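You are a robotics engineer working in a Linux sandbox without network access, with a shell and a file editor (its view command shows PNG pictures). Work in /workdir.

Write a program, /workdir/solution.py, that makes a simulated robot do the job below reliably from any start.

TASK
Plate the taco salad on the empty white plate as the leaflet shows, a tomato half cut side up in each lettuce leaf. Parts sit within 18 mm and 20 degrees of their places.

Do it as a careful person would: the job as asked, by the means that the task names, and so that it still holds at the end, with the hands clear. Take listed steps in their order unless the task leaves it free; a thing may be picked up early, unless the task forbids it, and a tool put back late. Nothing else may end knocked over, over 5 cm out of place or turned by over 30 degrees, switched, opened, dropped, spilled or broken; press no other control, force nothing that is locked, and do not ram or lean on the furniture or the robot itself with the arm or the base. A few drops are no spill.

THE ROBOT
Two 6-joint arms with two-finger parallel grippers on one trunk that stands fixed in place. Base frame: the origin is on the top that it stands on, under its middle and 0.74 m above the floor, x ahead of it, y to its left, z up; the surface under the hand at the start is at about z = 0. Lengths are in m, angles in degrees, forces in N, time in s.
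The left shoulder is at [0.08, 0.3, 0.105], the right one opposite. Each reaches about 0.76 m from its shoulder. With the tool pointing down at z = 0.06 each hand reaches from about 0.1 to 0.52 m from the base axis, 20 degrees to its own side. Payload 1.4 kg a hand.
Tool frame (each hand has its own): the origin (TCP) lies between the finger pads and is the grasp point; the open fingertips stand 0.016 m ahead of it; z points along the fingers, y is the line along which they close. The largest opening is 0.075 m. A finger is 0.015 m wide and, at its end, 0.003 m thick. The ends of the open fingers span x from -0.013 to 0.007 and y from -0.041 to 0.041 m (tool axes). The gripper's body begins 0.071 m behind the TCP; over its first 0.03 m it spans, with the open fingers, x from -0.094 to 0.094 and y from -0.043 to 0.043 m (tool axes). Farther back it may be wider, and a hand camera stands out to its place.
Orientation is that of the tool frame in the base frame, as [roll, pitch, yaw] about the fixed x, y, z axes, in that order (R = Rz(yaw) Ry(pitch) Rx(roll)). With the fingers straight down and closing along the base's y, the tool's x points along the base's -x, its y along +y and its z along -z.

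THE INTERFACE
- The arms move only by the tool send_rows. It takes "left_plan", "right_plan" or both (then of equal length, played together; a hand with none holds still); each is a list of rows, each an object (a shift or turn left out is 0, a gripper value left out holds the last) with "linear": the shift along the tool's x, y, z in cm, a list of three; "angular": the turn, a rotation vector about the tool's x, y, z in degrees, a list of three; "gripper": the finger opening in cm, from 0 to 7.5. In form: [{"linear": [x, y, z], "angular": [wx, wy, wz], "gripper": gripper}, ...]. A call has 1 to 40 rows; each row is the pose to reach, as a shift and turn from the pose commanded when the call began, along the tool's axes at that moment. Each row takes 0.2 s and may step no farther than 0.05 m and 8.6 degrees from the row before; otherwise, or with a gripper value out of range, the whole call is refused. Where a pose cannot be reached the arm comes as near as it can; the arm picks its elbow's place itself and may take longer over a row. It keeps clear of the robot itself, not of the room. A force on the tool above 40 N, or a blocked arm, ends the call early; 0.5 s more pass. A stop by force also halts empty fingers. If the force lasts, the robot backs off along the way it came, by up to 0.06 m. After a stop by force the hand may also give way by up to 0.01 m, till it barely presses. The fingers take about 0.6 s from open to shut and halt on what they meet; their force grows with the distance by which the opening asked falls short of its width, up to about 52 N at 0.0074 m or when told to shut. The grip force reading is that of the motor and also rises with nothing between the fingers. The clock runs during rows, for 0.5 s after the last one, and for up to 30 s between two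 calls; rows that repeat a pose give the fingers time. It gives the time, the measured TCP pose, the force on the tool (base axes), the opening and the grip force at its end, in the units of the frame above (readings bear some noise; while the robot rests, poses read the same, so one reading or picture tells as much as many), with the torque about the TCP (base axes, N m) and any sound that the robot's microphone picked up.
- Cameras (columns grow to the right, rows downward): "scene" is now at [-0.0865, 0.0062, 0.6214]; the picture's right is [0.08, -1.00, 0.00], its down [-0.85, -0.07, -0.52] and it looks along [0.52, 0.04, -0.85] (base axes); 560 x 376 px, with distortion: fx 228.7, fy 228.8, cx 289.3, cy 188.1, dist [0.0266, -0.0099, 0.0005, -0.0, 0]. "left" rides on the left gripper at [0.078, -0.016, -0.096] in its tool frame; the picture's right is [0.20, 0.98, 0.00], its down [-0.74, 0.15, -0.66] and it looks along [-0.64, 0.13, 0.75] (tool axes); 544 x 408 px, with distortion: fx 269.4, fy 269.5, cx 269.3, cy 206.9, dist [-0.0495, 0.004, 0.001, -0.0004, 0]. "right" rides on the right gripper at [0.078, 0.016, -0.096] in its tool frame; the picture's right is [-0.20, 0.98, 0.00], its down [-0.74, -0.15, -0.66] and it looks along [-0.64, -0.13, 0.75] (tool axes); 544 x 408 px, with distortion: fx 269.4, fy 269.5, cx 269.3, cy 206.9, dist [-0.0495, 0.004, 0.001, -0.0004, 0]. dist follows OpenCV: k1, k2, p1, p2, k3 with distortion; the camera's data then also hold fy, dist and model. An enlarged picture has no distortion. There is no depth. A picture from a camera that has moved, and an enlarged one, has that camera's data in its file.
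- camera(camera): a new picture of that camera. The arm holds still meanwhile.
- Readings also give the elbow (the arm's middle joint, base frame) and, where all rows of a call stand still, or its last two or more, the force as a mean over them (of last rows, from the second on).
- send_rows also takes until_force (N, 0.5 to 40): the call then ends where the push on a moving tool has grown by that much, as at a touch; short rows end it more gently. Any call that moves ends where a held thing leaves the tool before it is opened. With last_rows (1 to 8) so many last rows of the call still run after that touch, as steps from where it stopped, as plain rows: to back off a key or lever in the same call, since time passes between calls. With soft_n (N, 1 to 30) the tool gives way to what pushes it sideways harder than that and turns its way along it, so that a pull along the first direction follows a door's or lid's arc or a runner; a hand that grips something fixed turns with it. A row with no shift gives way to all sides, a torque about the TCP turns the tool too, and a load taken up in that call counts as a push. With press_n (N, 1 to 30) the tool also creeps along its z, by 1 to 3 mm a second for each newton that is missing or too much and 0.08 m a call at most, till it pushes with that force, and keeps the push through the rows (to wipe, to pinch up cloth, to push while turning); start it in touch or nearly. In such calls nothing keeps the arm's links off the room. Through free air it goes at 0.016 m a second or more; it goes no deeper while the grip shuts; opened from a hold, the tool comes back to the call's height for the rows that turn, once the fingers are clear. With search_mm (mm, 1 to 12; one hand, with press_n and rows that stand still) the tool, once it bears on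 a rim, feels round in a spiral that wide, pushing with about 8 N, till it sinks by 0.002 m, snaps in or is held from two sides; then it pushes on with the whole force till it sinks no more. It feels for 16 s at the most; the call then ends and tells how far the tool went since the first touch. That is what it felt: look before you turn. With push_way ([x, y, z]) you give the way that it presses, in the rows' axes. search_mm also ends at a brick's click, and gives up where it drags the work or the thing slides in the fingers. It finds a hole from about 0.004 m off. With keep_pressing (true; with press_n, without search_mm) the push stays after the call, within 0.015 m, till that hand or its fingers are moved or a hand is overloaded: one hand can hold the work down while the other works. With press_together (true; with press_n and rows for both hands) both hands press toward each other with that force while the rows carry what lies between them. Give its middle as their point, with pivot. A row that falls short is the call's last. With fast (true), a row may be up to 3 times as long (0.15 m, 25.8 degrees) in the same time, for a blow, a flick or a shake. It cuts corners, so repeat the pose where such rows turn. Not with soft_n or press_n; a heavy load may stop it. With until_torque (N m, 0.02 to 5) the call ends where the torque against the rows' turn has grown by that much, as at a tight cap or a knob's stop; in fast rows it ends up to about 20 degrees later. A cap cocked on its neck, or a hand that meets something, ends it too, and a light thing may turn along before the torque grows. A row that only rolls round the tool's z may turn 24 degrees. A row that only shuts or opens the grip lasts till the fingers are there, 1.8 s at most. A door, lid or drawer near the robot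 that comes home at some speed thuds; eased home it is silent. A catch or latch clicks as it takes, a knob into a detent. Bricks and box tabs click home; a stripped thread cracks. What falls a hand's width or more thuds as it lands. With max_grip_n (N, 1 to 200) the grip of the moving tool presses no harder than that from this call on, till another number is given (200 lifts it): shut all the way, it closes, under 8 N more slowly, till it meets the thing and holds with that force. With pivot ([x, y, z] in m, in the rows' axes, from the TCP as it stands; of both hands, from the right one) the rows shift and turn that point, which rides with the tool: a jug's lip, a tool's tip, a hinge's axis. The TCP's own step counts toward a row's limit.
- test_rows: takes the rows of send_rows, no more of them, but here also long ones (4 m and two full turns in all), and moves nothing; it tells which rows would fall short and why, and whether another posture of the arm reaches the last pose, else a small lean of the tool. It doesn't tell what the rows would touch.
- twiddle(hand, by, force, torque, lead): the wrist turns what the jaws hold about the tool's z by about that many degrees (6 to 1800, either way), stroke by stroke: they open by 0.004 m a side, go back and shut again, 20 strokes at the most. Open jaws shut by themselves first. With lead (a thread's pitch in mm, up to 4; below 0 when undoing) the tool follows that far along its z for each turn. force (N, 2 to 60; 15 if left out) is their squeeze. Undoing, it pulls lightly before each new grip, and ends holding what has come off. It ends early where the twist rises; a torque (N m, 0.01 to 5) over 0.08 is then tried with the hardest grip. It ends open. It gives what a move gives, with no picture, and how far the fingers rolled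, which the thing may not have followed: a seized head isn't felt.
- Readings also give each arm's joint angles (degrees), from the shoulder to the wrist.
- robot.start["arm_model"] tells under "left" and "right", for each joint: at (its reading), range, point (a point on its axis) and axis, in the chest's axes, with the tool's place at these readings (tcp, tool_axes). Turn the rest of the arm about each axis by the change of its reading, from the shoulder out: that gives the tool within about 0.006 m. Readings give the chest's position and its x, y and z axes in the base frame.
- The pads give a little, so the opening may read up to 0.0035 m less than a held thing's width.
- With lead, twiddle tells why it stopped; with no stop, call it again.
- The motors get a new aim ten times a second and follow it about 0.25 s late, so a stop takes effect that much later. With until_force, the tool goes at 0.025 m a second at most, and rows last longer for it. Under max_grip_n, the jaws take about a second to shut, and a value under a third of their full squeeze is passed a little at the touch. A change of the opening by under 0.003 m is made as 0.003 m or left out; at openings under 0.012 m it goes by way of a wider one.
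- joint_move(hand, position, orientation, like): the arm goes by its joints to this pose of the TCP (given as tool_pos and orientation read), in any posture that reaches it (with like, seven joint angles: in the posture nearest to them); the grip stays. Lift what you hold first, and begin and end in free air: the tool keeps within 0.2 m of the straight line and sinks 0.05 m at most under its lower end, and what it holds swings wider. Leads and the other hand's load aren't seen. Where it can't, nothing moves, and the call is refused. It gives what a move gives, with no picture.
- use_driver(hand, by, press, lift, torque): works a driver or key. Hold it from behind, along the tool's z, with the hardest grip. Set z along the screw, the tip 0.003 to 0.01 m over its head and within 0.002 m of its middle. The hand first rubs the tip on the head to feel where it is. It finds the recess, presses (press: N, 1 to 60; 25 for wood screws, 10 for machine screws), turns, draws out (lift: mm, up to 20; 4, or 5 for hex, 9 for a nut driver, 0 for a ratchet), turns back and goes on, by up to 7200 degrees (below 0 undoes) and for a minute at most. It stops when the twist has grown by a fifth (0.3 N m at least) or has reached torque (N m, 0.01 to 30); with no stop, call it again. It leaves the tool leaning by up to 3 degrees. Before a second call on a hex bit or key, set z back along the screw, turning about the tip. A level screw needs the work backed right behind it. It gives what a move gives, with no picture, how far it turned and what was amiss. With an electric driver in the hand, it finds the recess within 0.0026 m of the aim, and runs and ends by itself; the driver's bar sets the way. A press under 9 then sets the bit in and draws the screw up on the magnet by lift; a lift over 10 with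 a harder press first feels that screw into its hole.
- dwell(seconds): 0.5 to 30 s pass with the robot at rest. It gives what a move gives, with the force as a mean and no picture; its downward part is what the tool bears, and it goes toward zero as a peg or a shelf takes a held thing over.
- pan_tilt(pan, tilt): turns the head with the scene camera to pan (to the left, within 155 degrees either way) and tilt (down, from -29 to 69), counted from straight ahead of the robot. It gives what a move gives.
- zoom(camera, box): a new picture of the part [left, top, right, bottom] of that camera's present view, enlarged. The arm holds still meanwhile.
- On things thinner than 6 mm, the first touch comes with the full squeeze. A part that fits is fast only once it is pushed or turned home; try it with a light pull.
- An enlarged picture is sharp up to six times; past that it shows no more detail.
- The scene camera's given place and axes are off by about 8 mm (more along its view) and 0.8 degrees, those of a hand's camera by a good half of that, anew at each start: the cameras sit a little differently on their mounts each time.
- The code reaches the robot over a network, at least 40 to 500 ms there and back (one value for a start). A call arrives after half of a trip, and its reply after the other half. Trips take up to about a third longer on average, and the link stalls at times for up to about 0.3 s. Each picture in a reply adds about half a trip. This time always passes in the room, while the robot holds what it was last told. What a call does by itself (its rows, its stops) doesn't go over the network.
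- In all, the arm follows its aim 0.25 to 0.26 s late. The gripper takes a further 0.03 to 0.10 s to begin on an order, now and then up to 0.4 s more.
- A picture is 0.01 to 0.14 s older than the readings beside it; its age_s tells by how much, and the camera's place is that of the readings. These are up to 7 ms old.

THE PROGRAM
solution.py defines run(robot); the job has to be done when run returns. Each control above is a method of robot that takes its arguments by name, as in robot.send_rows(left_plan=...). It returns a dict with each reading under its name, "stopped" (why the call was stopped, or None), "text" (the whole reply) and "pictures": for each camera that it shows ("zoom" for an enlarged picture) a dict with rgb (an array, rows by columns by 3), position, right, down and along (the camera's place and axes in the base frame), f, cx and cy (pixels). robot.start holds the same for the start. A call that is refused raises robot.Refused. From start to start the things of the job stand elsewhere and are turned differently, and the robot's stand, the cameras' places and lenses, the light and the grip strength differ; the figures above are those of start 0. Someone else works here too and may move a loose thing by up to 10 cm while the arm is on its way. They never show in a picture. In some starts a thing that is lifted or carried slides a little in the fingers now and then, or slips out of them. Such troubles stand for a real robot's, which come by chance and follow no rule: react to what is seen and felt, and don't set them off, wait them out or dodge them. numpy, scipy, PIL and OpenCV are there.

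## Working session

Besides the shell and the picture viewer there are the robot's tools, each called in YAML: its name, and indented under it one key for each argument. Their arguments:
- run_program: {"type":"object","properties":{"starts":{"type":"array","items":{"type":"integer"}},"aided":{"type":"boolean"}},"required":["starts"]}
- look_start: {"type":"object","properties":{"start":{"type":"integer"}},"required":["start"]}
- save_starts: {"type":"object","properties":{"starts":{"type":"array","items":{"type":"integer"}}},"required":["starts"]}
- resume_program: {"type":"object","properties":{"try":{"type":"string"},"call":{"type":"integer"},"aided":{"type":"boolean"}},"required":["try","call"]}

Start 0 reads:
time: 0.0
left_tool_pos: [0.3983, 0.2969, 0.1135]
left_orientation: [-179.8, -1.0, -180.0]
left_contact_force: [0.4, 0.4, 0.9]
left_torque: [-0.01, -0.02, 0.03]
left_gripper_width: 0.075
left_grasp_force: 0.0
left_joint angles: [0.4, 25.7, 0.0, 75.8, 79.5, 89.8, 0.3]
left_elbow: [0.195, 0.2991, 0.3429]
right_tool_pos: [0.3982, -0.2973, 0.1203]
right_orientation: [179.8, -1.6, -180.0]
right_contact_force: [-0.9, -0.1, -0.7]
right_torque: [-0.04, 0.03, -0.01]
right_gripper_width: 0.075
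right_grasp_force: 0.0
right_joint angles: [0.3, 26.4, 0.0, 73.3, 81.9, 89.8, 0.3]
right_elbow: [0.197, -0.299, 0.342]
chest position: [-0.0, -0.0001, 0.1049]
chest axes: [[1.0, 0.0, 0.0], [0.0, 1.0, 0.0], [0.0, 0.0, 1.0]]
head pan, tilt: [4.8, 58.6]
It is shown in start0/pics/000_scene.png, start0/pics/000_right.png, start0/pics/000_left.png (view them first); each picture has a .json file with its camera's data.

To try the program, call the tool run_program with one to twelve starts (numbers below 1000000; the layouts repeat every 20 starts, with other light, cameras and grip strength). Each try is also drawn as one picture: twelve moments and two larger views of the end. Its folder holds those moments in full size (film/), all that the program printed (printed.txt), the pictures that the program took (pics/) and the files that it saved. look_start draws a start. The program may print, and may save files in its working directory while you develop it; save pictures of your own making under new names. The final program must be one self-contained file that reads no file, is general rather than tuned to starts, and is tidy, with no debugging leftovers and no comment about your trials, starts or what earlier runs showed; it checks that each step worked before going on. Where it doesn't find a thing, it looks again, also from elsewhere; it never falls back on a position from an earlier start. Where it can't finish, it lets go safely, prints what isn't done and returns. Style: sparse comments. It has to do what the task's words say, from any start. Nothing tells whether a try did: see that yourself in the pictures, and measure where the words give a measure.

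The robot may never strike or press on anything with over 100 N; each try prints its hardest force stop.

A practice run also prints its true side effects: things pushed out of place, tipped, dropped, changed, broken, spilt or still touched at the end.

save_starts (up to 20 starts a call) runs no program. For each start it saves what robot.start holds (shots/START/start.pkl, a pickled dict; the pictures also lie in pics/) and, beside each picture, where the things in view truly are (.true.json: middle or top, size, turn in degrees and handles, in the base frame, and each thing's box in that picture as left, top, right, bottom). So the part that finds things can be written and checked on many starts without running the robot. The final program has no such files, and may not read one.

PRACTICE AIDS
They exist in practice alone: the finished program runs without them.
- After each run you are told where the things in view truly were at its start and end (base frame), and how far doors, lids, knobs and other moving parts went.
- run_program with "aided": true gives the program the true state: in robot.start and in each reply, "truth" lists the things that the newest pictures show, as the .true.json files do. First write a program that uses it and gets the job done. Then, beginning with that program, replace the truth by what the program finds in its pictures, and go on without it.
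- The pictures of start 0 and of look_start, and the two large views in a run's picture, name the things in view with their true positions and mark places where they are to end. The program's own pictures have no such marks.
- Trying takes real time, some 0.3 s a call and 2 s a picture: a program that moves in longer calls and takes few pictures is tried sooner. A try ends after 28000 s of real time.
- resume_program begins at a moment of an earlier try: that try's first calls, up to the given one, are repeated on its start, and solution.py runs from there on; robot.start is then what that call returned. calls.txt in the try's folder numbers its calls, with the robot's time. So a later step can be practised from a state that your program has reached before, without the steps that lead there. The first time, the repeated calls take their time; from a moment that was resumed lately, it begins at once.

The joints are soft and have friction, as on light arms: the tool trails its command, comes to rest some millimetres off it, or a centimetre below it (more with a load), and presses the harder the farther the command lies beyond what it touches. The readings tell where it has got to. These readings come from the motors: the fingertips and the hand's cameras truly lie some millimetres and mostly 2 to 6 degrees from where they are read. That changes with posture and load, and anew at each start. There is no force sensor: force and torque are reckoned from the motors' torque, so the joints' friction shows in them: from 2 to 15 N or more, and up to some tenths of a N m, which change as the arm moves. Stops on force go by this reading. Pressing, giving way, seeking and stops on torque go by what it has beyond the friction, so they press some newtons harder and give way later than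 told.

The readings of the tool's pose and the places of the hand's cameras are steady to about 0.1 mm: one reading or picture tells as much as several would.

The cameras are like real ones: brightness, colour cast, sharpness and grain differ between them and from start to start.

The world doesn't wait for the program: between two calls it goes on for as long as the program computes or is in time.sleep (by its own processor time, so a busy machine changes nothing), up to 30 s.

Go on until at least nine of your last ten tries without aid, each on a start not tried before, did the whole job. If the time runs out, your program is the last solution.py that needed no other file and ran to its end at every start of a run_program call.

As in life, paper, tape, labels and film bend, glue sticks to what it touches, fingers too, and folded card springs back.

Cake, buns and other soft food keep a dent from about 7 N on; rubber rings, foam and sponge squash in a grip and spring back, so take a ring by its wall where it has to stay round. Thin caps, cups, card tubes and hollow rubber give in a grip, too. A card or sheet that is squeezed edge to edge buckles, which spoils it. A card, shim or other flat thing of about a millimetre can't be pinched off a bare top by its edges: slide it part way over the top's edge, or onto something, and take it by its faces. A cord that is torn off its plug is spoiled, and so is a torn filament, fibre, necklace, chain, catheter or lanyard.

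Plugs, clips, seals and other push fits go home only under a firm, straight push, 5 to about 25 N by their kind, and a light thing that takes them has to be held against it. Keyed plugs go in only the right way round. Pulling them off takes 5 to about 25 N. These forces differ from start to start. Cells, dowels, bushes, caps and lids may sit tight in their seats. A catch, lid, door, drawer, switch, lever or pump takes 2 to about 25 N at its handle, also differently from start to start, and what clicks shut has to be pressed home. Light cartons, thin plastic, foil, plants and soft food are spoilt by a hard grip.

```bash
cd /workdir; ls -laR . | head -50; cat start0/pics/*.json; nproc; free -g; python3 -c "import cv2, scipy, numpy; print(cv2.__version__, scipy.__version__, numpy.__version__)"; pip list 2>/dev/null
```

```text
.:
total 16
drwxr-xr-x  4 agent agent 4096 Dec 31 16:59 .
drwxr-xr-x 22 root  root  4096 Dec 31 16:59 ..
drwxr-xr-x  2 agent agent 4096 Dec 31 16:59 pics
drwxr-xr-x  3 agent agent 4096 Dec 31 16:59 start0

./pics:
total 8
drwxr-xr-x 2 agent agent 4096 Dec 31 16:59 .
drwxr-xr-x 4 agent agent 4096 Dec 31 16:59 ..

./start0:
total 12
drwxr-xr-x 3 agent agent 4096 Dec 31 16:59 .
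drwxr-xr-x 4 agent agent 4096 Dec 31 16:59 ..
drwxr-xr-x 2 agent agent 4096 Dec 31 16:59 pics

./start0/pics:
total 860
drwxr-xr-x 2 agent agent   4096 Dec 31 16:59 .
drwxr-xr-x 3 agent agent   4096 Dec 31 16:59 ..
-rw-r--r-- 1 agent agent    275 Jan  1  1970 000_left.json
-rw-r--r-- 1 agent agent 277568 Jan  1  1970 000_left.png
-rw-r--r-- 1 agent agent    278 Jan  1  1970 000_right.json
-rw-r--r-- 1 agent agent 271881 Jan  1  1970 000_right.png
-rw-r--r-- 1 agent agent    275 Jan  1  1970 000_scene.json
-rw-r--r-- 1 agent agent 303226 Jan  1  1970 000_scene.png
{"position": [0.3205, 0.2816, 0.2121], "right": [-0.2037, 0.9791, -0.0021], "down": [0.7498, 0.1574, 0.6427], "along": [0.6296, 0.1294, -0.766], "f": 269.4, "cx": 269.3, "cy": 206.9, "fy": 269.5, "dist": [-0.0495, 0.004, 0.001, -0.0004, 0], "model": "radial", "age_s": 0.034}{"position": [0.3223, -0.2811, 0.2185], "right": [0.2013, 0.9795, -0.0047], "down": [0.7567, -0.1525, 0.6357], "along": [0.6219, -0.1315, -0.7719], "f": 269.4, "cx": 269.3, "cy": 206.9, "fy": 269.5, "dist": [-0.0495, 0.004, 0.001, -0.0004, 0], "model": "radial", "age_s": 0.044}{"position": [-0.0865, 0.0062, 0.6214], "right": [0.0842, -0.9965, 0.0], "down": [-0.8502, -0.0718, -0.5216], "along": [0.5197, 0.0439, -0.8532], "f": 228.7, "cx": 289.3, "cy": 188.1, "fy": 228.8, "dist": [0.0266, -0.0099, 0.0005, -0.0, 0], "model": "radial", "age_s": 0.017}2
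               total        used        free      shared  buff/cache   available
Mem:               3           0           3           0           0           3
Swap:              0           0           0
4.12.0 1.16.1 2.3.5
```

View /workdir/start0/pics/000_scene.png

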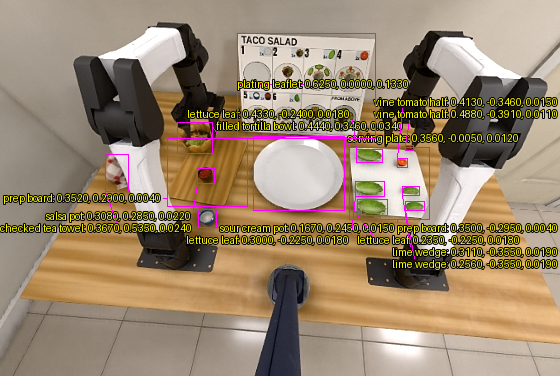

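View /workdir/start0/pics/000_right.png

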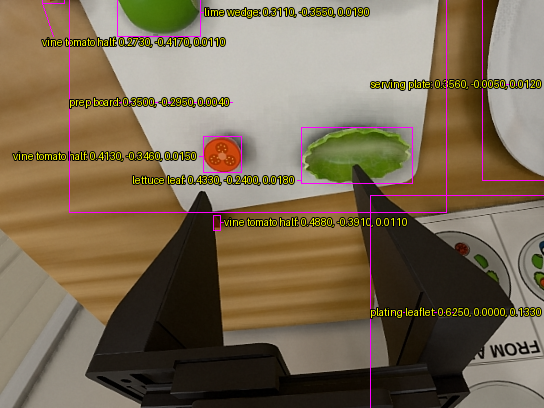

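View /workdir/start0/pics/000_left.png

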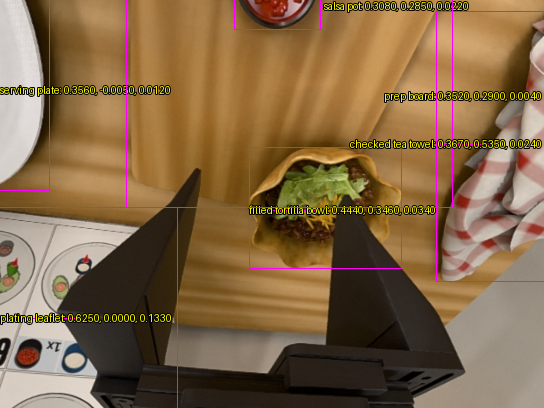

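save_starts:
  starts: [0,1,2,3,4,5,6,7,8,9,10,11,12,13,14,15,16,17,18,19]

```text
shots/0: start.pkl, pics/000_scene.true.json, pics/000_right.true.json, pics/000_left.true.json
shots/1: start.pkl, pics/000_scene.true.json, pics/000_right.true.json, pics/000_left.true.json
shots/2: start.pkl, pics/000_scene.true.json, pics/000_right.true.json, pics/000_left.true.json
shots/3: start.pkl, pics/000_scene.true.json, pics/000_right.true.json, pics/000_left.true.json
shots/4: start.pkl, pics/000_scene.true.json, pics/000_right.true.json, pics/000_left.true.json
shots/5: start.pkl, pics/000_scene.true.json, pics/000_right.true.json, pics/000_left.true.json
shots/6: start.pkl, pics/000_scene.true.json, pics/000_right.true.json, pics/000_left.true.json
shots/7: start.pkl, pics/000_scene.true.json, pics/000_right.true.json, pics/000_left.true.json
shots/8: start.pkl, pics/000_scene.true.json, pics/000_right.true.json, pics/000_left.true.json
shots/9: start.pkl, pics/000_scene.true.json, pics/000_right.true.json, pics/000_left.true.json
shots/10: start.pkl, pics/000_scene.true.json, pics/000_right.true.json, pics/000_left.true.json
shots/11: start.pkl, pics/000_scene.true.json, pics/000_right.true.json, pics/000_left.true.json
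shots/12: start.pkl, pics/000_scene.true.json, pics/000_right.true.json, pics/000_left.true.json
shots/13: start.pkl, pics/000_scene.true.json, pics/000_right.true.json, pics/000_left.true.json
shots/14: start.pkl, pics/000_scene.true.json, pics/000_right.true.json, pics/000_left.true.json
shots/15: start.pkl, pics/000_scene.true.json, pics/000_right.true.json, pics/000_left.true.json
shots/16: start.pkl, pics/000_scene.true.json, pics/000_right.true.json, pics/000_left.true.json
shots/17: start.pkl, pics/000_scene.true.json, pics/000_right.true.json, pics/000_left.true.json
shots/18: start.pkl, pics/000_scene.true.json, pics/000_right.true.json, pics/000_left.true.json
shots/19: start.pkl, pics/000_scene.true.json, pics/000_right.true.json, pics/000_left.true.json
```

```bash
cd /workdir; ls -R shots | head -30; cat shots/0/pics/*scene*.true.json
```

```text
shots:
0
1
10
11
12
13
14
15
16
17
18
19
2
3
4
5
6
7
8
9

shots/0:
pics
start.pkl

shots/0/pics:
000_left.json
000_left.png
000_left.true.json
{"time_s": 0.0, "things": [{"name": "serving plate", "centre": [0.356, -0.005, 0.012], "size": [0.292, 0.292, 0.024], "yaw": -93.0, "tilt": 0, "foot_top_z": [0.0, 0.024], "box": [253, 136, 344, 210]}, {"name": "filled tortilla bowl", "centre": [0.444, 0.346, 0.034], "size": [0.118, 0.118, 0.054], "yaw": -146.0, "tilt": 0, "foot_top_z": [0.007, 0.061], "box": [177, 122, 212, 153]}, {"name": "salsa pot", "centre": [0.308, 0.285, 0.022], "size": [0.045, 0.045, 0.03], "yaw": 76.0, "tilt": 0, "foot_top_z": [0.007, 0.037], "box": [197, 168, 214, 183]}, {"name": "sour cream pot", "centre": [0.167, 0.245, 0.015], "size": [0.045, 0.045, 0.03], "yaw": -65.0, "tilt": 0, "foot_top_z": [0.0, 0.03], "box": [198, 209, 216, 227]}, {"name": "lettuce leaf", "centre": [0.235, -0.225, 0.018],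 "size": [0.085, 0.046, 0.021], "yaw": 86.0, "tilt": 0, "foot_top_z": [0.007, 0.028], "box": [357, 199, 387, 215]}, {"name": "vine tomato half", "centre": [0.488, -0.391, 0.011], "size": [0.031, 0.031, 0.016], "yaw": 99.0, "tilt": 44, "foot_top_z": [-0.008, 0.029], "box": [405, 145, 413, 150]}, {"name": "lettuce leaf", "centre": [0.3, -0.225, 0.018], "size": [0.085, 0.046, 0.021], "yaw": -93.0, "tilt": 0, "foot_top_z": [0.007, 0.028], "box": [355, 181, 384, 196]}, {"name": "vine tomato half", "centre": [0.413, -0.346, 0.015], "size": [0.031, 0.031, 0.016], "yaw": 135.0, "tilt": 0, "foot_top_z": [0.007, 0.023], "box": [397, 158, 407, 167]}, {"name": "lettuce leaf", "centre": [0.433, -0.24, 0.018], "size": [0.085, 0.046, 0.021], "yaw": -96.0, "tilt": 0, "foot_top_z": [0.007, 0.028], "box": [356, 149, 382, 162]}, {"name": "vine tomato half", "centre": [0.273, -0.417, 0.011], "size": [0.031, 0.031, 0.016], "yaw": 110.0, "tilt": 47, "foot_top_z": [-0.008, 0.03]}, {"name": "lime wedge", "centre": [0.311, -0.355, 0.019], "size": [0.042, 0.024, 0.024], "yaw": -90.0, "tilt": 0, "foot_top_z": [0.007, 0.031], "box": [402, 186, 419, 195]}, {"name": "lime wedge", "centre": [0.256, -0.355, 0.019], "size": [0.042, 0.024, 0.024], "yaw": -84.0, "tilt": 0, "foot_top_z": [0.007, 0.031], "box": [405, 201, 424, 210]}, {"name": "prep board", "centre": [0.352, 0.29, 0.004], "size": [0.19, 0.26, 0.007], "yaw": -96.0, "tilt": 0, "foot_top_z": [0.0, 0.007], "box": [167, 138, 247, 206]}, {"name": "prep board", "centre": [0.35, -0.295, 0.004], "size": [0.23, 0.26, 0.007], "yaw": -90.0, "tilt": 0, "foot_top_z": [0.0, 0.007], "box": [349, 147, 429, 219]}, {"name": "checked tea towel", "centre": [0.367, 0.535, 0.024], "corners": [[0.272, 0.587, 0.004], [0.267, 0.481, 0.019], [0.551, 0.546, 0.017], [0.553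, 0.599, 0.001]], "top_z": 0.083, "own_corners": [[0.404, 0.484, 0.001], [0.246, 0.552, 0.001], [0.293, 0.468, 0.001], [0.553, 0.599, 0.001]], "lies_open": 0.17, "box": [105, 154, 128, 191]}, {"name": "plating leaflet", "centre": [0.625, 0.0, 0.133], "size": [0.42, 0.193, 0.265], "yaw": -90.0, "tilt": 0, "foot_top_z": [0.0, 0.265], "box": [237, 33, 375, 138]}]}
```

```bash
cd /workdir; cat > /tmp/sum.py <<'E'
import json,glob
for s in range(20):
    d={}
    print('--',s)
    seen=set()
    L=[]
    for c in ['scene','left','right']:
        for t in json.load(open(f'shots/{s}/pics/000_{c}.true.json'))['things']:
            k=(t['name'],tuple(t['centre']))
            if k in seen: continue
            seen.add(k); L.append(t)
    for t in sorted(L,key=lambda t:t['name']):
        print('  ',t['name'],t['centre'],t.get('size'),t.get('yaw'),t.get('tilt'))
E
python3 /tmp/sum.py | head -150
python3 - <<'E'
import pickle
d=pickle.load(open('shots/0/start.pkl','rb'))
for k,v in d.items():
    if k=='pictures':
        print(k,{a:{x:(y if x!='rgb' else y.shape) for x,y in b.items()} for a,b in v.items()})
    else: print(k,v)
E
```

```text
-- 0
   checked tea towel [0.367, 0.535, 0.024] None None None
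   filled tortilla bowl [0.444, 0.346, 0.034] [0.118, 0.118, 0.054] -146.0 0
   lettuce leaf [0.235, -0.225, 0.018] [0.085, 0.046, 0.021] 86.0 0
   lettuce leaf [0.3, -0.225, 0.018] [0.085, 0.046, 0.021] -93.0 0
   lettuce leaf [0.433, -0.24, 0.018] [0.085, 0.046, 0.021] -96.0 0
   lime wedge [0.311, -0.355, 0.019] [0.042, 0.024, 0.024] -90.0 0
   lime wedge [0.256, -0.355, 0.019] [0.042, 0.024, 0.024] -84.0 0
   plating leaflet [0.625, 0.0, 0.133] [0.42, 0.193, 0.265] -90.0 0
   prep board [0.352, 0.29, 0.004] [0.19, 0.26, 0.007] -96.0 0
   prep board [0.35, -0.295, 0.004] [0.23, 0.26, 0.007] -90.0 0
   salsa pot [0.308, 0.285, 0.022] [0.045, 0.045, 0.03] 76.0 0
   serving plate [0.356, -0.005, 0.012] [0.292, 0.292, 0.024] -93.0 0
   sour cream pot [0.167, 0.245, 0.015] [0.045, 0.045, 0.03] -65.0 0
   vine tomato half [0.488, -0.391, 0.011] [0.031, 0.031, 0.016] 99.0 44
   vine tomato half [0.413, -0.346, 0.015] [0.031, 0.031, 0.016] 135.0 0
   vine tomato half [0.273, -0.417, 0.011] [0.031, 0.031, 0.016] 110.0 47
-- 1
   checked tea towel [0.367, 0.535, 0.024] None None None
   filled tortilla bowl [0.417, 0.368, 0.034] [0.118, 0.118, 0.054] -163.0 0
   lettuce leaf [0.2, -0.22, 0.014] [0.085, 0.046, 0.021] -49.0 11
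   lettuce leaf [0.35, -0.24, 0.018] [0.085, 0.046, 0.021] -91.0 0
   lettuce leaf [0.487, -0.32, 0.015] [0.085, 0.046, 0.021] -81.0 25
   lime wedge [0.311, -0.355, 0.019] [0.042, 0.024, 0.024] -90.0 0
   lime wedge [0.256, -0.355, 0.019] [0.042, 0.024, 0.024] -84.0 0
   plating leaflet [0.629, -0.004, 0.133] [0.42, 0.193, 0.265] -92.0 0
   prep board [0.349, 0.278, 0.004] [0.19, 0.26, 0.007] -88.0 0
   prep board [0.35, -0.295, 0.004] [0.23, 0.26, 0.007] -90.0 0
   salsa pot [0.209, 0.302, 0.02] [0.045, 0.045, 0.03] -145.0 17
   serving plate [0.36, 0.0, 0.012] [0.292, 0.292, 0.024] -90.0 0
   sour cream pot [0.304, 0.259, 0.022] [0.045, 0.045, 0.03] 75.0 0
   vine tomato half [0.459, -0.405, 0.015] [0.031, 0.031, 0.016] 155.0 0
   vine tomato half [0.398, -0.381, 0.015] [0.031, 0.031, 0.016] -166.0 0
   vine tomato half [0.365, -0.325, 0.015] [0.031, 0.031, 0.016] -90.0 0
-- 2
   checked tea towel [0.367, 0.535, 0.024] None None None
   filled tortilla bowl [0.476, 0.364, 0.034] [0.118, 0.118, 0.054] 172.0 0
   lettuce leaf [0.267, -0.24, 0.018] [0.085, 0.046, 0.021] -86.0 0
   lettuce leaf [0.35, -0.24, 0.018] [0.085, 0.046, 0.021] -91.0 0
   lettuce leaf [0.455, -0.235, 0.018] [0.085, 0.046, 0.021] 31.0 0
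   lime wedge [0.173, -0.238, 0.012] [0.042, 0.024, 0.024] 116.0 0
   lime wedge [0.256, -0.355, 0.019] [0.042, 0.024, 0.024] -84.0 0
   plating leaflet [0.628, 0.004, 0.133] [0.42, 0.193, 0.265] -90.0 0
   prep board [0.377, 0.291, 0.004] [0.19, 0.26, 0.007] -87.0 0
   prep board [0.35, -0.295, 0.004] [0.23, 0.26, 0.007] -90.0 0
   salsa pot [0.255, 0.32, 0.022] [0.045, 0.045, 0.03] 162.0 0
   serving plate [0.322, 0.01, 0.012] [0.292, 0.292, 0.024] -89.0 0
   sour cream pot [0.263, 0.237, 0.022] [0.045, 0.045, 0.03] -111.0 0
   vine tomato half [0.459, -0.42, 0.01] [0.031, 0.031, 0.016] -119.0 26
   vine tomato half [0.405, -0.375, 0.015] [0.031, 0.031, 0.016] -90.0 0
   vine tomato half [0.467, -0.338, 0.015] [0.031, 0.031, 0.016] 28.0 0
-- 3
   checked tea towel [0.367, 0.635, 0.024] None None None
   filled tortilla bowl [0.438, 0.355, 0.034] [0.118, 0.118, 0.054] -172.0 0
   lettuce leaf [0.249, -0.151, 0.018] [0.085, 0.046, 0.021] -84.0 0
   lettuce leaf [0.35, -0.14, 0.018] [0.085, 0.046, 0.021] -91.0 0
   lettuce leaf [0.435, -0.107, 0.018] [0.085, 0.046, 0.021] -112.0 0
   lime wedge [0.311, -0.255, 0.019] [0.042, 0.024, 0.024] -90.0 0
   lime wedge [0.176, -0.094, 0.012] [0.042, 0.024, 0.024] 147.0 0
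   plating leaflet [0.62, 0.096, 0.133] [0.42, 0.193, 0.265] -91.0 0
   prep board [0.35, 0.375, 0.004] [0.19, 0.26, 0.007] -90.0 0
   prep board [0.35, -0.195, 0.004] [0.23, 0.26, 0.007] -90.0 0
   salsa pot [0.314, 0.37, 0.022] [0.045, 0.045, 0.03] -120.0 0
   serving plate [0.344, 0.111, 0.012] [0.292, 0.292, 0.024] -89.0 0
   sour cream pot [0.212, 0.329, 0.02] [0.045, 0.045, 0.03] 1.0 18
   vine tomato half [0.469, -0.242, 0.015] [0.031, 0.031, 0.016] -73.0 0
   vine tomato half [0.262, -0.287, 0.015] [0.031, 0.031, 0.016] 65.0 0
   vine tomato half [0.374, -0.309, 0.015] [0.031, 0.031, 0.016] -13.0 0
-- 4
   checked tea towel [0.367, 0.635, 0.024] None None None
   filled tortilla bowl [0.395, 0.419, 0.034] [0.118, 0.118, 0.054] 136.0 0
   lettuce leaf [0.208, -0.109, 0.014] [0.085, 0.046, 0.021] 105.0 17
   lettuce leaf [0.323, -0.158, 0.018] [0.085, 0.046, 0.021] -102.0 0
   lettuce leaf [0.476, -0.203, 0.018] [0.085, 0.046, 0.021] 79.0 0
   lime wedge [0.311, -0.255, 0.019] [0.042, 0.024, 0.024] -90.0 0
   lime wedge [0.256, -0.255, 0.019] [0.042, 0.024, 0.024] -84.0 0
   plating leaflet [0.625, 0.1, 0.133] [0.42, 0.193, 0.265] -90.0 0
   prep board [0.377, 0.362, 0.004] [0.19, 0.26, 0.007] -89.0 0
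   prep board [0.35, -0.195, 0.004] [0.23, 0.26, 0.007] -90.0 0
   salsa pot [0.185, 0.329, 0.015] [0.045, 0.045, 0.03] 0.0 0
   serving plate [0.36, 0.1, 0.012] [0.292, 0.292, 0.024] -90.0 0
   sour cream pot [0.266, 0.408, 0.022] [0.045, 0.045, 0.03] -33.0 0
   vine tomato half [0.384, -0.261, 0.015] [0.031, 0.031, 0.016] -121.0 0
   vine tomato half [0.291, -0.319, 0.01] [0.031, 0.031, 0.016] 32.0 38
   vine tomato half [0.473, -0.295, 0.015] [0.031, 0.031, 0.016] 159.0 0
-- 5
   checked tea towel [0.367, 0.635, 0.024] None None None
   filled tortilla bowl [0.444, 0.371, 0.034] [0.118, 0.118, 0.054] -4.0 0
   lettuce leaf [0.256, -0.145, 0.018] [0.085, 0.046, 0.021] -169.0 0
   lettuce leaf [0.347, -0.252, 0.018] [0.085, 0.046, 0.021] -4.0 0
   lettuce leaf [0.475, -0.195, 0.018] [0.085, 0.046, 0.021] 172.0 0
   lime wedge [0.171, -0.126, 0.012] [0.042, 0.024, 0.024] 72.0 0
   lime wedge [0.256, -0.255, 0.019] [0.042, 0.024, 0.024] -84.0 0
   plating leaflet [0.626, 0.088, 0.133] [0.42, 0.193, 0.265] -88.0 0
   prep board [0.35, 0.375, 0.004] [0.19, 0.26, 0.007] -90.0 0
   prep board [0.35, -0.195, 0.004] [0.23, 0.26, 0.007] -90.0 0
   salsa pot [0.318, 0.32, 0.022] [0.045, 0.045, 0.03] 16.0 0
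   serving plate [0.303, 0.099, 0.012] [0.292, 0.292, 0.024] 173.0 0
   sour cream pot [0.21, 0.354, 0.02] [0.045, 0.045, 0.03] 154.0 16
   vine tomato half [0.461, -0.257, 0.015] [0.031, 0.031, 0.016] 78.0 0
   vine tomato half [0.337, -0.32, 0.01] [0.031, 0.031, 0.016] -75.0 38
   vine tomato half [0.457, -0.318, 0.011] [0.031, 0.031, 0.016] 35.0 44
-- 6
   checked tea towel [0.367, 0.685, 0.024] None None None
   filled tortilla bowl [0.431, 0.492, 0.034] [0.118, 0.118, 0.054] 15.0 0
   lettuce leaf [0.225, -0.055, 0.018] [0.085, 0.046, 0.021] 177.0 0
   lettuce leaf [0.27, -0.129, 0.018] [0.085, 0.046, 0.021] -17.0 0
   lettuce leaf [0.438, -0.052, 0.018] [0.085, 0.046, 0.021] -150.0 0
   lime wedge [0.311, -0.205, 0.019] [0.042, 0.024, 0.024] -90.0 0
   lime wedge [0.256, -0.205, 0.019] [0.042, 0.024, 0.024] -84.0 0
   plating leaflet [0.623, 0.144, 0.133] [0.42, 0.193, 0.265] -90.0 0
   prep board [0.372, 0.444, 0.004] [0.19, 0.26, 0.007] -86.0 0
   prep board [0.35, -0.145, 0.004] [0.23, 0.26, 0.007] -90.0 0
   salsa pot [0.187, 0.357, 0.015] [0.045, 0.045, 0.03] -104.0 0
   serving plate [0.36, 0.15, 0.012] [0.292, 0.292, 0.024] -90.0 0
   sour cream pot [0.165, 0.431, 0.015] [0.045, 0.045, 0.03] -22.0 0
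   vine tomato half [0.358, -0.248, 0.015] [0.031, 0.031, 0.016] 103.0 0
   vine tomato half [0.477, -0.241, 0.015] [0.031, 0.031, 0.016] 153.0 0
   vine tomato half [0.459, -0.169, 0.015] [0.031, 0.031, 0.016] -116.0 0
-- 7
   checked tea towel [0.367, 0.585, 0.024] None None None
   filled tortilla bowl [0.444, 0.404, 0.034] [0.118, 0.118, 0.054] 55.0 0
   lettuce leaf [0.201, -0.167, 0.014] [0.085, 0.046, 0.021] 138.0 10
   lettuce leaf [0.312, -0.183, 0.018] [0.085, 0.046, 0.021] 140.0 0
   lettuce leaf [0.474, -0.245, 0.018] [0.085, 0.046, 0.021] -156.0 0
   lime wedge [0.313, -0.303, 0.019] [0.042, 0.024, 0.024] -90.0 0
   lime wedge [0.258, -0.303, 0.019] [0.042, 0.024, 0.024] -84.0 0
   plating leaflet [0.627, 0.04, 0.133] [0.42, 0.193, 0.265] -93.0 0
   prep board [0.36, 0.329, 0.004] [0.19, 0.26, 0.007] -91.0 0
   prep board [0.351, -0.243, 0.004] [0.23, 0.26, 0.007] -90.0 0
   salsa pot [0.171, 0.352, 0.015] [0.045, 0.045, 0.03] -179.0 0
   serving plate [0.341, 0.055, 0.012] [0.292, 0.292, 0.024] -85.0 0
   sour cream pot [0.246, 0.298, 0.022] [0.045, 0.045, 0.03] 31.0 0
   vine tomato half [0.488, -0.364, 0.008] [0.031, 0.031, 0.016] 77.0 0
   vine tomato half [0.378, -0.326, 0.015] [0.031, 0.031, 0.016] 93.0 0
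   vine tomato half [0.367, -0.273, 0.015] [0.031, 0.031, 0.016] -90.0 0
-- 8
   checked tea towel [0.367, 0.635, 0.024] None None None
   filled tortilla bowl [0.436, 0.359, 0.034] [0.118, 0.118, 0.054] 9.0 0
   lettuce leaf [0.267, -0.14, 0.018] [0.085, 0.046, 0.021] -86.0 0
   lettuce leaf [0.35, -0.14, 0.018] [0.085, 0.046, 0.021] -91.0 0
   lettuce leaf [0.474, -0.115, 0.018] [0.085, 0.046, 0.021] 109.0 0
   lime wedge [0.311, -0.255, 0.019] [0.042, 0.024, 0.024] -90.0 0
   lime wedge [0.256, -0.255, 0.019] [0.042, 0.024, 0.024] -84.0 0
   plating leaflet [0.628, 0.086, 0.133] [0.42, 0.193, 0.265] -89.0 0
   prep board [0.366, 0.401, 0.004] [0.19, 0.26, 0.007] -80.0 0
   prep board [0.35, -0.195, 0.004] [0.23, 0.26, 0.007] -90.0 0
   salsa pot [0.325, 0.321, 0.022] [0.045, 0.045, 0.03] 89.0 0
   serving plate [0.36, 0.1, 0.012] [0.292, 0.292, 0.024] -90.0 0
   vine tomato half [0.257, -0.319, 0.01] [0.031, 0.031, 0.016] -175.0 37
stopped None
text time: 0.0
left_tool_pos: [0.3983, 0.2969, 0.1135]
left_orientation: [-179.8, -1.0, -180.0]
left_contact_force: [0.4, 0.4, 0.9]
left_torque: [-0.01, -0.02, 0.03]
left_gripper_width: 0.075
left_grasp_force: 0.0
left_joint angles: [0.4, 25.7, 0.0, 75.8, 79.5, 89.8, 0.3]
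left_elbow: [0.195, 0.2991, 0.3429]
right_tool_pos: [0.3982, -0.2973, 0.1203]
right_orientation: [179.8, -1.6, -180.0]
right_contact_force: [-0.9, -0.1, -0.7]
right_torque: [-0.04, 0.03, -0.01]
right_gripper_width: 0.075
right_grasp_force: 0.0
right_joint angles: [0.3, 26.4, 0.0, 73.3, 81.9, 89.8, 0.3]
right_elbow: [0.197, -0.299, 0.342]
chest position: [-0.0, -0.0001, 0.1049]
chest axes: [[1.0, 0.0, 0.0], [0.0, 1.0, 0.0], [0.0, 0.0, 1.0]]
head pan, tilt: [4.8, 58.6]
time 0.0
left_tool_pos [0.3983, 0.2969, 0.1135]
left_orientation [-179.8, -1.0, -180.0]
left_contact_force [0.4, 0.4, 0.9]
left_torque [-0.01, -0.02, 0.03]
left_gripper_width 0.075
left_grasp_force 0.0
left_joint angles [0.4, 25.7, 0.0, 75.8, 79.5, 89.8, 0.3]
left_elbow [0.195, 0.2991, 0.3429]
right_tool_pos [0.3982, -0.2973, 0.1203]
right_orientation [179.8, -1.6, -180.0]
right_contact_force [-0.9, -0.1, -0.7]
right_torque [-0.04, 0.03, -0.01]
right_gripper_width 0.075
right_grasp_force 0.0
right_joint angles [0.3, 26.4, 0.0, 73.3, 81.9, 89.8, 0.3]
right_elbow [0.197, -0.299, 0.342]
chest position [-0.0, -0.0001, 0.1049]
chest axes [[1.0, 0.0, 0.0], [0.0, 1.0, 0.0], [0.0, 0.0, 1.0]]
head pan, tilt [4.8, 58.6]
pictures {'scene': {'position': array([-0.0865,  0.0062,  0.6214]), 'right': array([ 0.0842, -0.9965,  0.    ]), 'down': array([-0.8502, -0.0718, -0.5216]), 'along': array([ 0.5197,  0.0439, -0.8532]), 'f': 228.7, 'cx': 289.3, 'cy': 188.1, 'fy': 228.8, 'dist': array([ 0.0266, -0.0099,  0.0005, -0.    ,  0.    ]), 'model': 'radial', 'age_s': 0.017, 'rgb': (376, 560, 3)}, 'right': {'position': array([ 0.3223, -0.2811,  0.2185]), 'right': array([ 0.2013,  0.9795, -0.0047]), 'down': array([ 0.7567, -0.1525,  0.6357]), 'along': array([ 0.6219, -0.1315, -0.7719]), 'f': 269.4, 'cx': 269.3, 'cy': 206.9, 'fy':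 269.5, 'dist': array([-0.0495,  0.004 ,  0.001 , -0.0004,  0.    ]), 'model': 'radial', 'age_s': 0.044, 'rgb': (408, 544, 3)}, 'left': {'position': array([0.3205, 0.2816, 0.2121]), 'right': array([-0.2037,  0.9791, -0.0021]), 'down': array([0.7498, 0.1574, 0.6427]), 'along': array([ 0.6296,  0.1294, -0.766 ]), 'f': 269.4, 'cx': 269.3, 'cy': 206.9, 'fy': 269.5, 'dist': array([-0.0495,  0.004 ,  0.001 , -0.0004,  0.    ]), 'model': 'radial', 'age_s': 0.034, 'rgb': (408, 544, 3)}}
arm_model {'left': {'at': [0.37, 25.72, 0.0, 75.77, 79.52, 89.78, 0.34], 'range': [[-148.0, 173.0], [-88.0, 118.0], [0.0, 0.0], [2.0, 175.0], [-88.0, 88.0], [2.0, 178.0], [-118.0, 118.0]], 'point': [[0.06, 0.3, -0.0409], [0.08, 0.2998, 0.0], [0.08, 0.2998, 0.0], [0.1946, 0.2991, 0.2379], [0.4466, 0.2975, 0.2479], [0.4848, 0.2973, 0.1732], [0.4447, 0.2974, 0.1386]], 'axis': [[0.0, 0.0, -1.0], [0.0064, 1.0, 0.0], [0.0, 0.0, 0.0], [0.0064, 1.0, 0.0], [0.0064, 1.0, 0.0], [0.9998, -0.0064, -0.0178], [0.0178, 0.0037, 0.9998]], 'slides': [False, False, False, False, False, False, False], 'tcp': [0.3983, 0.2969, 0.0084], 'tool_axes': [[-0.9998, 0.0004, 0.0178], [0.0003, 1.0, -0.0037], [-0.0178, -0.0037, -0.9998]]}, 'right': {'at': [0.35, 26.37, 0.0, 73.35, 81.9, 89.83, 0.32], 'range': [[-148.0, 173.0], [-88.0, 118.0], [0.0, 0.0], [2.0, 175.0], [-88.0, 88.0], [2.0, 178.0], [-118.0, 118.0]], 'point': [[0.06, -0.3, -0.0409], [0.08, -0.2999, 0.0], [0.08, -0.2999, 0.0], [0.1973, -0.2991, 0.2366], [0.4489, -0.2976, 0.2544], [0.4863, -0.2974, 0.1793], [0.4458, -0.2976, 0.1451]], 'axis': [[0.0, 0.0, 1.0], [-0.0061, 1.0, 0.0], [0.0, 0.0, 0.0], [-0.0061, 1.0, 0.0], [-0.0061, 1.0, 0.0], [-0.9996, -0.0061, 0.0283], [-0.0283, 0.0028, -0.9996]], 'slides': [False, False, False, False, False, False, False], 'tcp': [0.3981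, -0.2972, 0.0154], 'tool_axes': [[-0.9996, -0.0005, 0.0283], [-0.0004, 1.0, 0.0028], [-0.0283, 0.0028, -0.9996]]}}
```

look_start:
  start: 1

```text
time: 0.0
left_tool_pos: [0.3953, 0.2971, 0.1151]
left_orientation: [-179.8, -1.7, 180.0]
left_contact_force: [0.5, 0.4, 0.4]
left_torque: [0.0, -0.01, -0.01]
left_gripper_width: 0.075
left_grasp_force: 0.0
left_joint angles: [0.4, 25.7, 0.0, 75.5, 80.5, 89.8, 0.4]
left_elbow: [0.1951, 0.2989, 0.343]
right_tool_pos: [0.3976, -0.2972, 0.1207]
right_orientation: [179.8, -1.7, -179.9]
right_contact_force: [-0.4, -0.5, 0.2]
right_torque: [0.01, -0.03, 0.0]
right_gripper_width: 0.075
right_grasp_force: 0.1
right_joint angles: [0.4, 26.3, 0.0, 73.3, 82.1, 89.8, 0.3]
right_elbow: [0.1971, -0.2992, 0.342]
chest position: [-0.0, 0.0001, 0.105]
chest axes: [[1.0, 0.0, 0.0], [0.0, 1.0, 0.0], [0.0, 0.0, 1.0]]
head pan, tilt: [-1.5, 59.5]
pictures: runs/002_start1/pics/000_scene.png, runs/002_start1/pics/000_right.png, runs/002_start1/pics/000_left.png
```

```bash
cd /workdir; cat > /tmp/sum2.py <<'E'
import json,glob
ab={'filled tortilla bowl':'B','lettuce leaf':'L','lime wedge':'W','plating leaflet':'LF','prep board':'PB','salsa pot':'SA','serving plate':'P','sour cream pot':'SC','vine tomato half':'T'}
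for s in range(8,20):
    seen=set()
    L=[]
    for c in ['scene','left','right']:
        for t in json.load(open(f'shots/{s}/pics/000_{c}.true.json'))['things']:
            k=(t['name'],tuple(t['centre']))
            if k in seen: continue
            seen.add(k); L.append(t)
    print(s,' '.join(f"{ab.get(t['name'],t['name'])}({t['centre'][0]*1000:.0f},{t['centre'][1]*1000:.0f},{t['centre'][2]*1000:.0f}|{t.get('yaw')}|{t.get('tilt')})" for t in sorted(L,key=lambda t:t['name'])))
E
python3 /tmp/sum2.py
python3 - <<'E'
import cv2,numpy as np
ims=[cv2.imread(f'/workdir/shots/{s}/pics/000_scene.png')[0:260,60:500] for s in range(20)]
for k in range(2):
    rows=[np.hstack(ims[k*10+i*3:k*10+i*3+3]) for i in range(3)]
    cv2.imwrite(f'/tmp/m{k}.png',np.vstack(rows))
E
```

```text
8 checked tea towel(367,635,24|None|None) B(436,359,34|9.0|0) L(267,-140,18|-86.0|0) L(350,-140,18|-91.0|0) L(474,-115,18|109.0|0) W(311,-255,19|-90.0|0) W(256,-255,19|-84.0|0) LF(628,86,133|-89.0|0) PB(366,401,4|-80.0|0) PB(350,-195,4|-90.0|0) SA(325,321,22|89.0|0) P(360,100,12|-90.0|0) T(257,-319,10|-175.0|37) T(309,-320,10|62.0|38) T(471,-266,15|-54.0|0)
9 checked tea towel(367,635,24|None|None) B(386,355,34|-163.0|0) L(209,-113,15|0.0|12) L(325,-114,18|77.0|0) L(456,-152,18|9.0|0) W(311,-255,19|-90.0|0) W(256,-255,19|-84.0|0) LF(629,85,133|-88.0|0) PB(350,375,4|-90.0|0) PB(350,-195,4|-90.0|0) SA(203,310,19|-92.0|12) P(352,107,12|-89.0|0) T(463,-256,15|-76.0|0) T(485,-308,10|95.0|38) T(366,-308,15|-75.0|0)
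10 checked tea towel(367,635,24|None|None) B(399,455,34|82.0|0) L(267,-140,18|-86.0|0) L(350,-140,18|-91.0|0) L(435,-114,18|-99.0|0) W(311,-255,19|-90.0|0) W(172,-78,12|29.0|0) LF(625,100,133|-90.0|0) PB(353,396,4|-79.0|0) PB(350,-195,4|-90.0|0) SA(279,343,22|16.0|0) P(360,100,12|-90.0|0) SC(203,326,15|33.0|0) T(489,-311,8|-54.0|0) T(398,-218,15|89.0|0) T(352,-321,10|-108.0|17)
11 checked tea towel(367,535,24|None|None) B(344,375,34|-28.0|0) L(164,-198,11|-23.0|0) L(265,-237,18|-85.0|0) L(471,-400,18|81.0|0) W(311,-355,19|-90.0|0) W(256,-355,19|-84.0|0) LF(622,5,133|-90.0|0) PB(355,280,4|-99.0|0) PB(350,-295,4|-90.0|0) SA(199,296,15|155.0|0) P(297,3,12|91.0|0) SC(260,244,22|76.0|0) T(386,-374,15|148.0|0) T(487,-260,11|-80.0|47) T(403,-258,15|-93.0|0)
12 checked tea towel(367,535,24|None|None) B(493,336,33|88.0|12) L(240,-220,18|163.0|0) L(350,-240,18|-91.0|0) L(460,-207,18|126.0|0) W(311,-355,19|-90.0|0) W(256,-355,19|-84.0|0) LF(625,0,133|-90.0|0) PB(354,281,4|-92.0|0) PB(350,-295,4|-90.0|0) SA(311,320,22|-52.0|0) P(344,10,12|-92.0|0) SC(302,226,22|43.0|0) T(476,-385,15|121.0|0) T(405,-420,10|15.0|25) T(336,-417,11|8.0|51)
13 checked tea towel(317,685,24|None|None) B(443,448,33|-85.0|11) L(174,-79,18|151.0|0) L(300,-90,18|-91.0|0) L(330,-266,16|106.0|15) W(261,-205,19|-90.0|0) W(206,-205,19|-84.0|0) LF(565,116,133|-93.0|0) PB(305,418,4|-90.0|0) PB(300,-145,4|-90.0|0) SA(198,358,22|83.0|0) P(286,154,12|-92.0|0) SC(262,369,22|-84.0|0) T(414,-194,15|105.0|0) T(404,-252,15|6.0|0) T(315,-175,15|-90.0|0)
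14 checked tea towel(780,472,24|None|None) B(660,354,34|-158.0|0) L(169,37,18|164.0|0) L(194,-87,18|135.0|0) L(296,-136,18|-23.0|0) W(110,-117,19|-135.0|0) W(72,-78,19|-129.0|0) LF(584,-93,133|-135.0|0) PB(606,291,4|-142.0|0) PB(180,-103,4|-135.0|0) SA(406,377,15|48.0|0) P(390,113,12|-138.0|0) SC(537,289,22|-126.0|0) T(44,-144,10|-50.0|17) T(201,-277,10|-179.0|38) T(170,-134,15|-135.0|0)
15 checked tea towel(367,635,24|None|None) B(411,341,34|-104.0|0) L(204,-128,14|42.0|12) L(311,-106,18|-51.0|0) L(463,-149,18|-28.0|0) W(311,-255,19|-90.0|0) W(256,-255,19|-84.0|0) LF(625,100,133|-90.0|0) PB(350,375,4|-90.0|0) PB(350,-195,4|-90.0|0) SA(282,414,22|158.0|0) P(360,100,12|-90.0|0) T(445,-225,15|-90.0|0) T(431,-317,11|173.0|54) T(365,-225,15|-90.0|0)
16 checked tea towel(367,535,24|None|None) B(459,319,34|67.0|0) L(274,-236,18|-90.0|0) L(356,-242,18|-95.0|0) L(478,-339,18|-86.0|0) W(309,-354,19|-94.0|0) W(175,-247,12|-87.0|0) LF(627,-67,133|-88.0|0) PB(350,275,4|-90.0|0) PB(352,-296,4|-94.0|0) SA(169,222,15|-171.0|0) P(338,3,12|-88.0|0) SC(207,320,19|19.0|14) T(274,-415,10|-171.0|40) T(366,-394,15|15.0|0) T(458,-194,15|-156.0|0)
17 checked tea towel(367,635,24|None|None) B(416,478,33|-74.0|11) L(244,-91,18|4.0|0) L(350,-140,18|-91.0|0) L(447,-140,18|175.0|0) W(311,-255,19|-90.0|0) W(256,-255,19|-84.0|0) LF(614,97,133|-90.0|0) PB(350,375,4|-90.0|0) PB(350,-195,4|-90.0|0) SA(166,307,15|120.0|0) P(351,103,12|-89.0|0) SC(246,312,22|126.0|0) T(357,-294,15|80.0|0) T(476,-266,15|-135.0|0) T(417,-268,15|-71.0|0)
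18 checked tea towel(367,635,24|None|None) B(363,476,34|88.0|0) L(210,-119,16|5.0|12) L(350,-140,18|-91.0|0) L(458,-119,18|-134.0|0) W(311,-255,19|-90.0|0) W(256,-255,19|-84.0|0) LF(629,113,133|-90.0|0) PB(352,402,4|-94.0|0) PB(350,-195,4|-90.0|0) P(315,97,12|-87.0|0) SC(280,325,22|93.0|0) T(474,-252,15|-10.0|0) T(426,-257,15|-81.0|0) T(365,-225,15|-90.0|0)
19 checked tea towel(317,535,24|None|None) B(371,349,34|101.0|0) L(200,-284,18|23.0|0) L(302,-243,18|-91.0|0) L(385,-244,18|-96.0|0) W(263,-358,19|-90.0|0) W(208,-358,19|-84.0|0) LF(548,-7,133|-89.0|0) PB(296,282,4|-93.0|0) PB(302,-298,4|-90.0|0) SA(246,296,22|62.0|0) P(272,4,12|-88.0|0) SC(236,214,22|-49.0|0) T(375,-334,15|5.0|0) T(400,-387,15|173.0|0) T(312,-397,15|-84.0|0)
```

View /workdir/runs/002_start1/pics/000_scene.png

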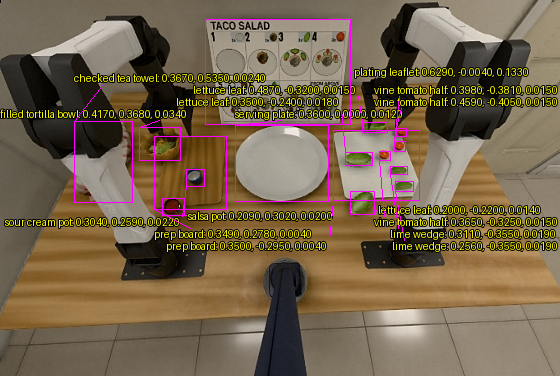

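View /tmp/m0.png

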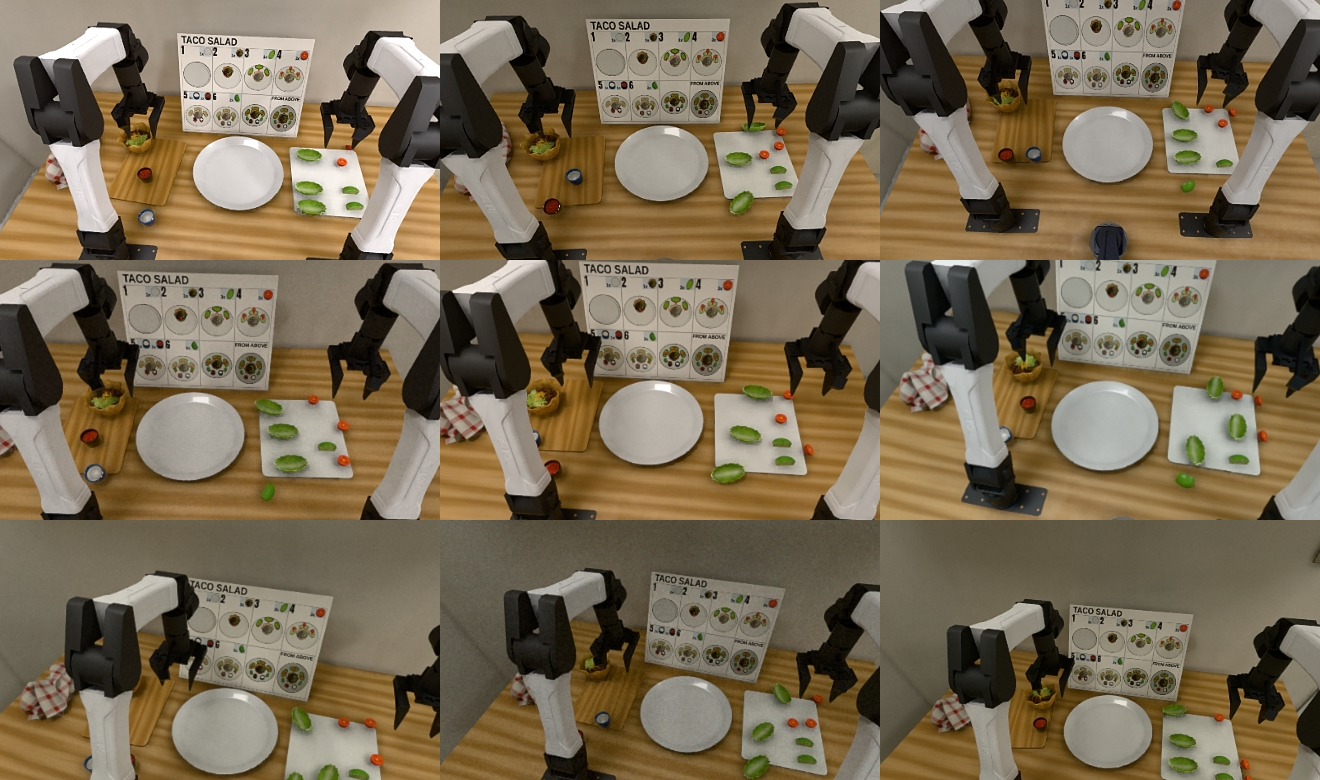

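View /tmp/m1.png

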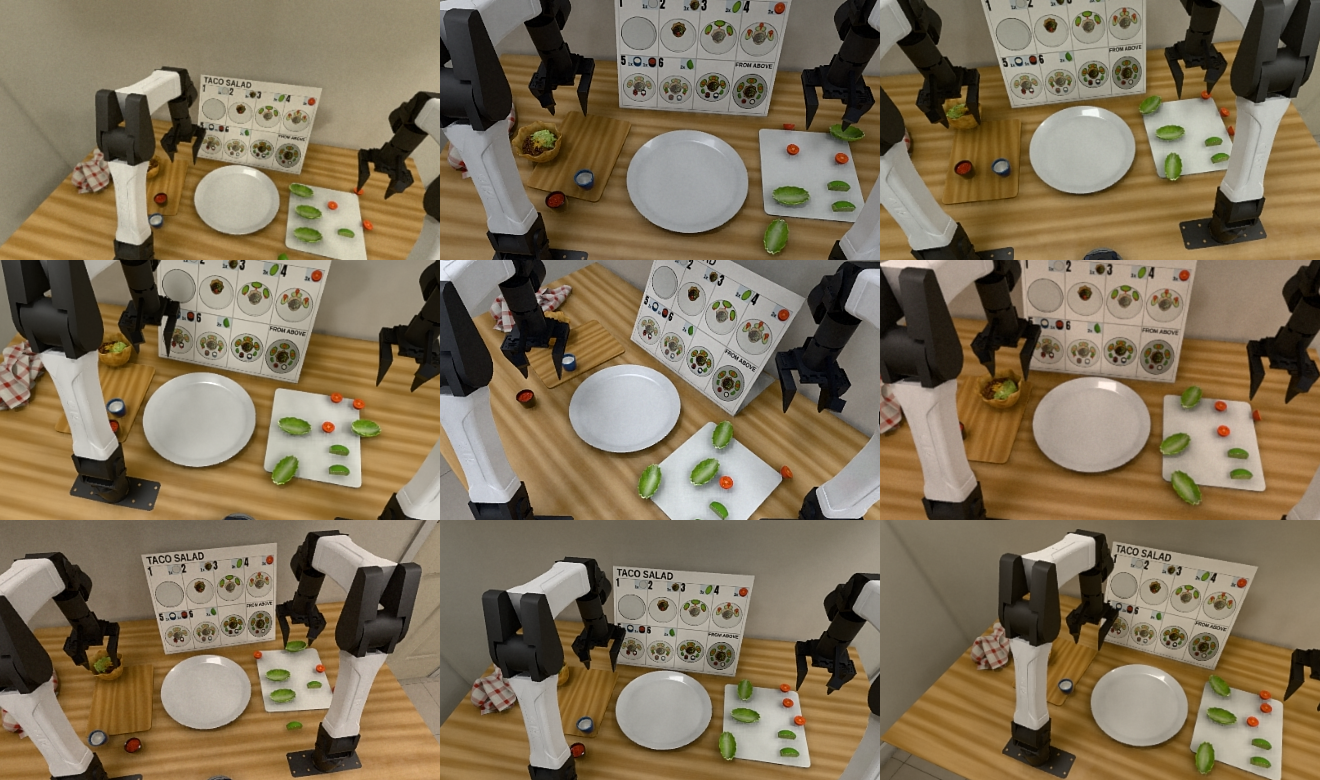

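```bash
cd /workdir; cat > solution.py <<'E'
import numpy as np, cv2, pickle
def run(robot):
    t={x['name']:x for x in robot.start['truth']} if isinstance(robot.start.get('truth'),list) else None
    print(type(robot.start.get('truth')), str(robot.start.get('truth'))[:600])
    print([m for m in dir(robot) if not m.startswith('_')])
    for i,b in enumerate([[232,28,380,142],[236,42,306,92],[300,42,378,92],[236,88,306,138],[300,88,372,138],[326,98,366,138],[165,115,255,225],[345,140,435,225],[245,130,350,215]]):
        r=robot.zoom(camera='scene',box=b)
        p=r['pictures']['zoom']
        print({k:(v if k!='rgb' else v.shape) for k,v in p.items()})
    print(r['text'])
    r=robot.zoom(camera='right',box=[180,100,420,200])
    r=robot.zoom(camera='left',box=[230,130,420,290])
    print(r['text'], r.keys())
E
```

```text
(no output)
```

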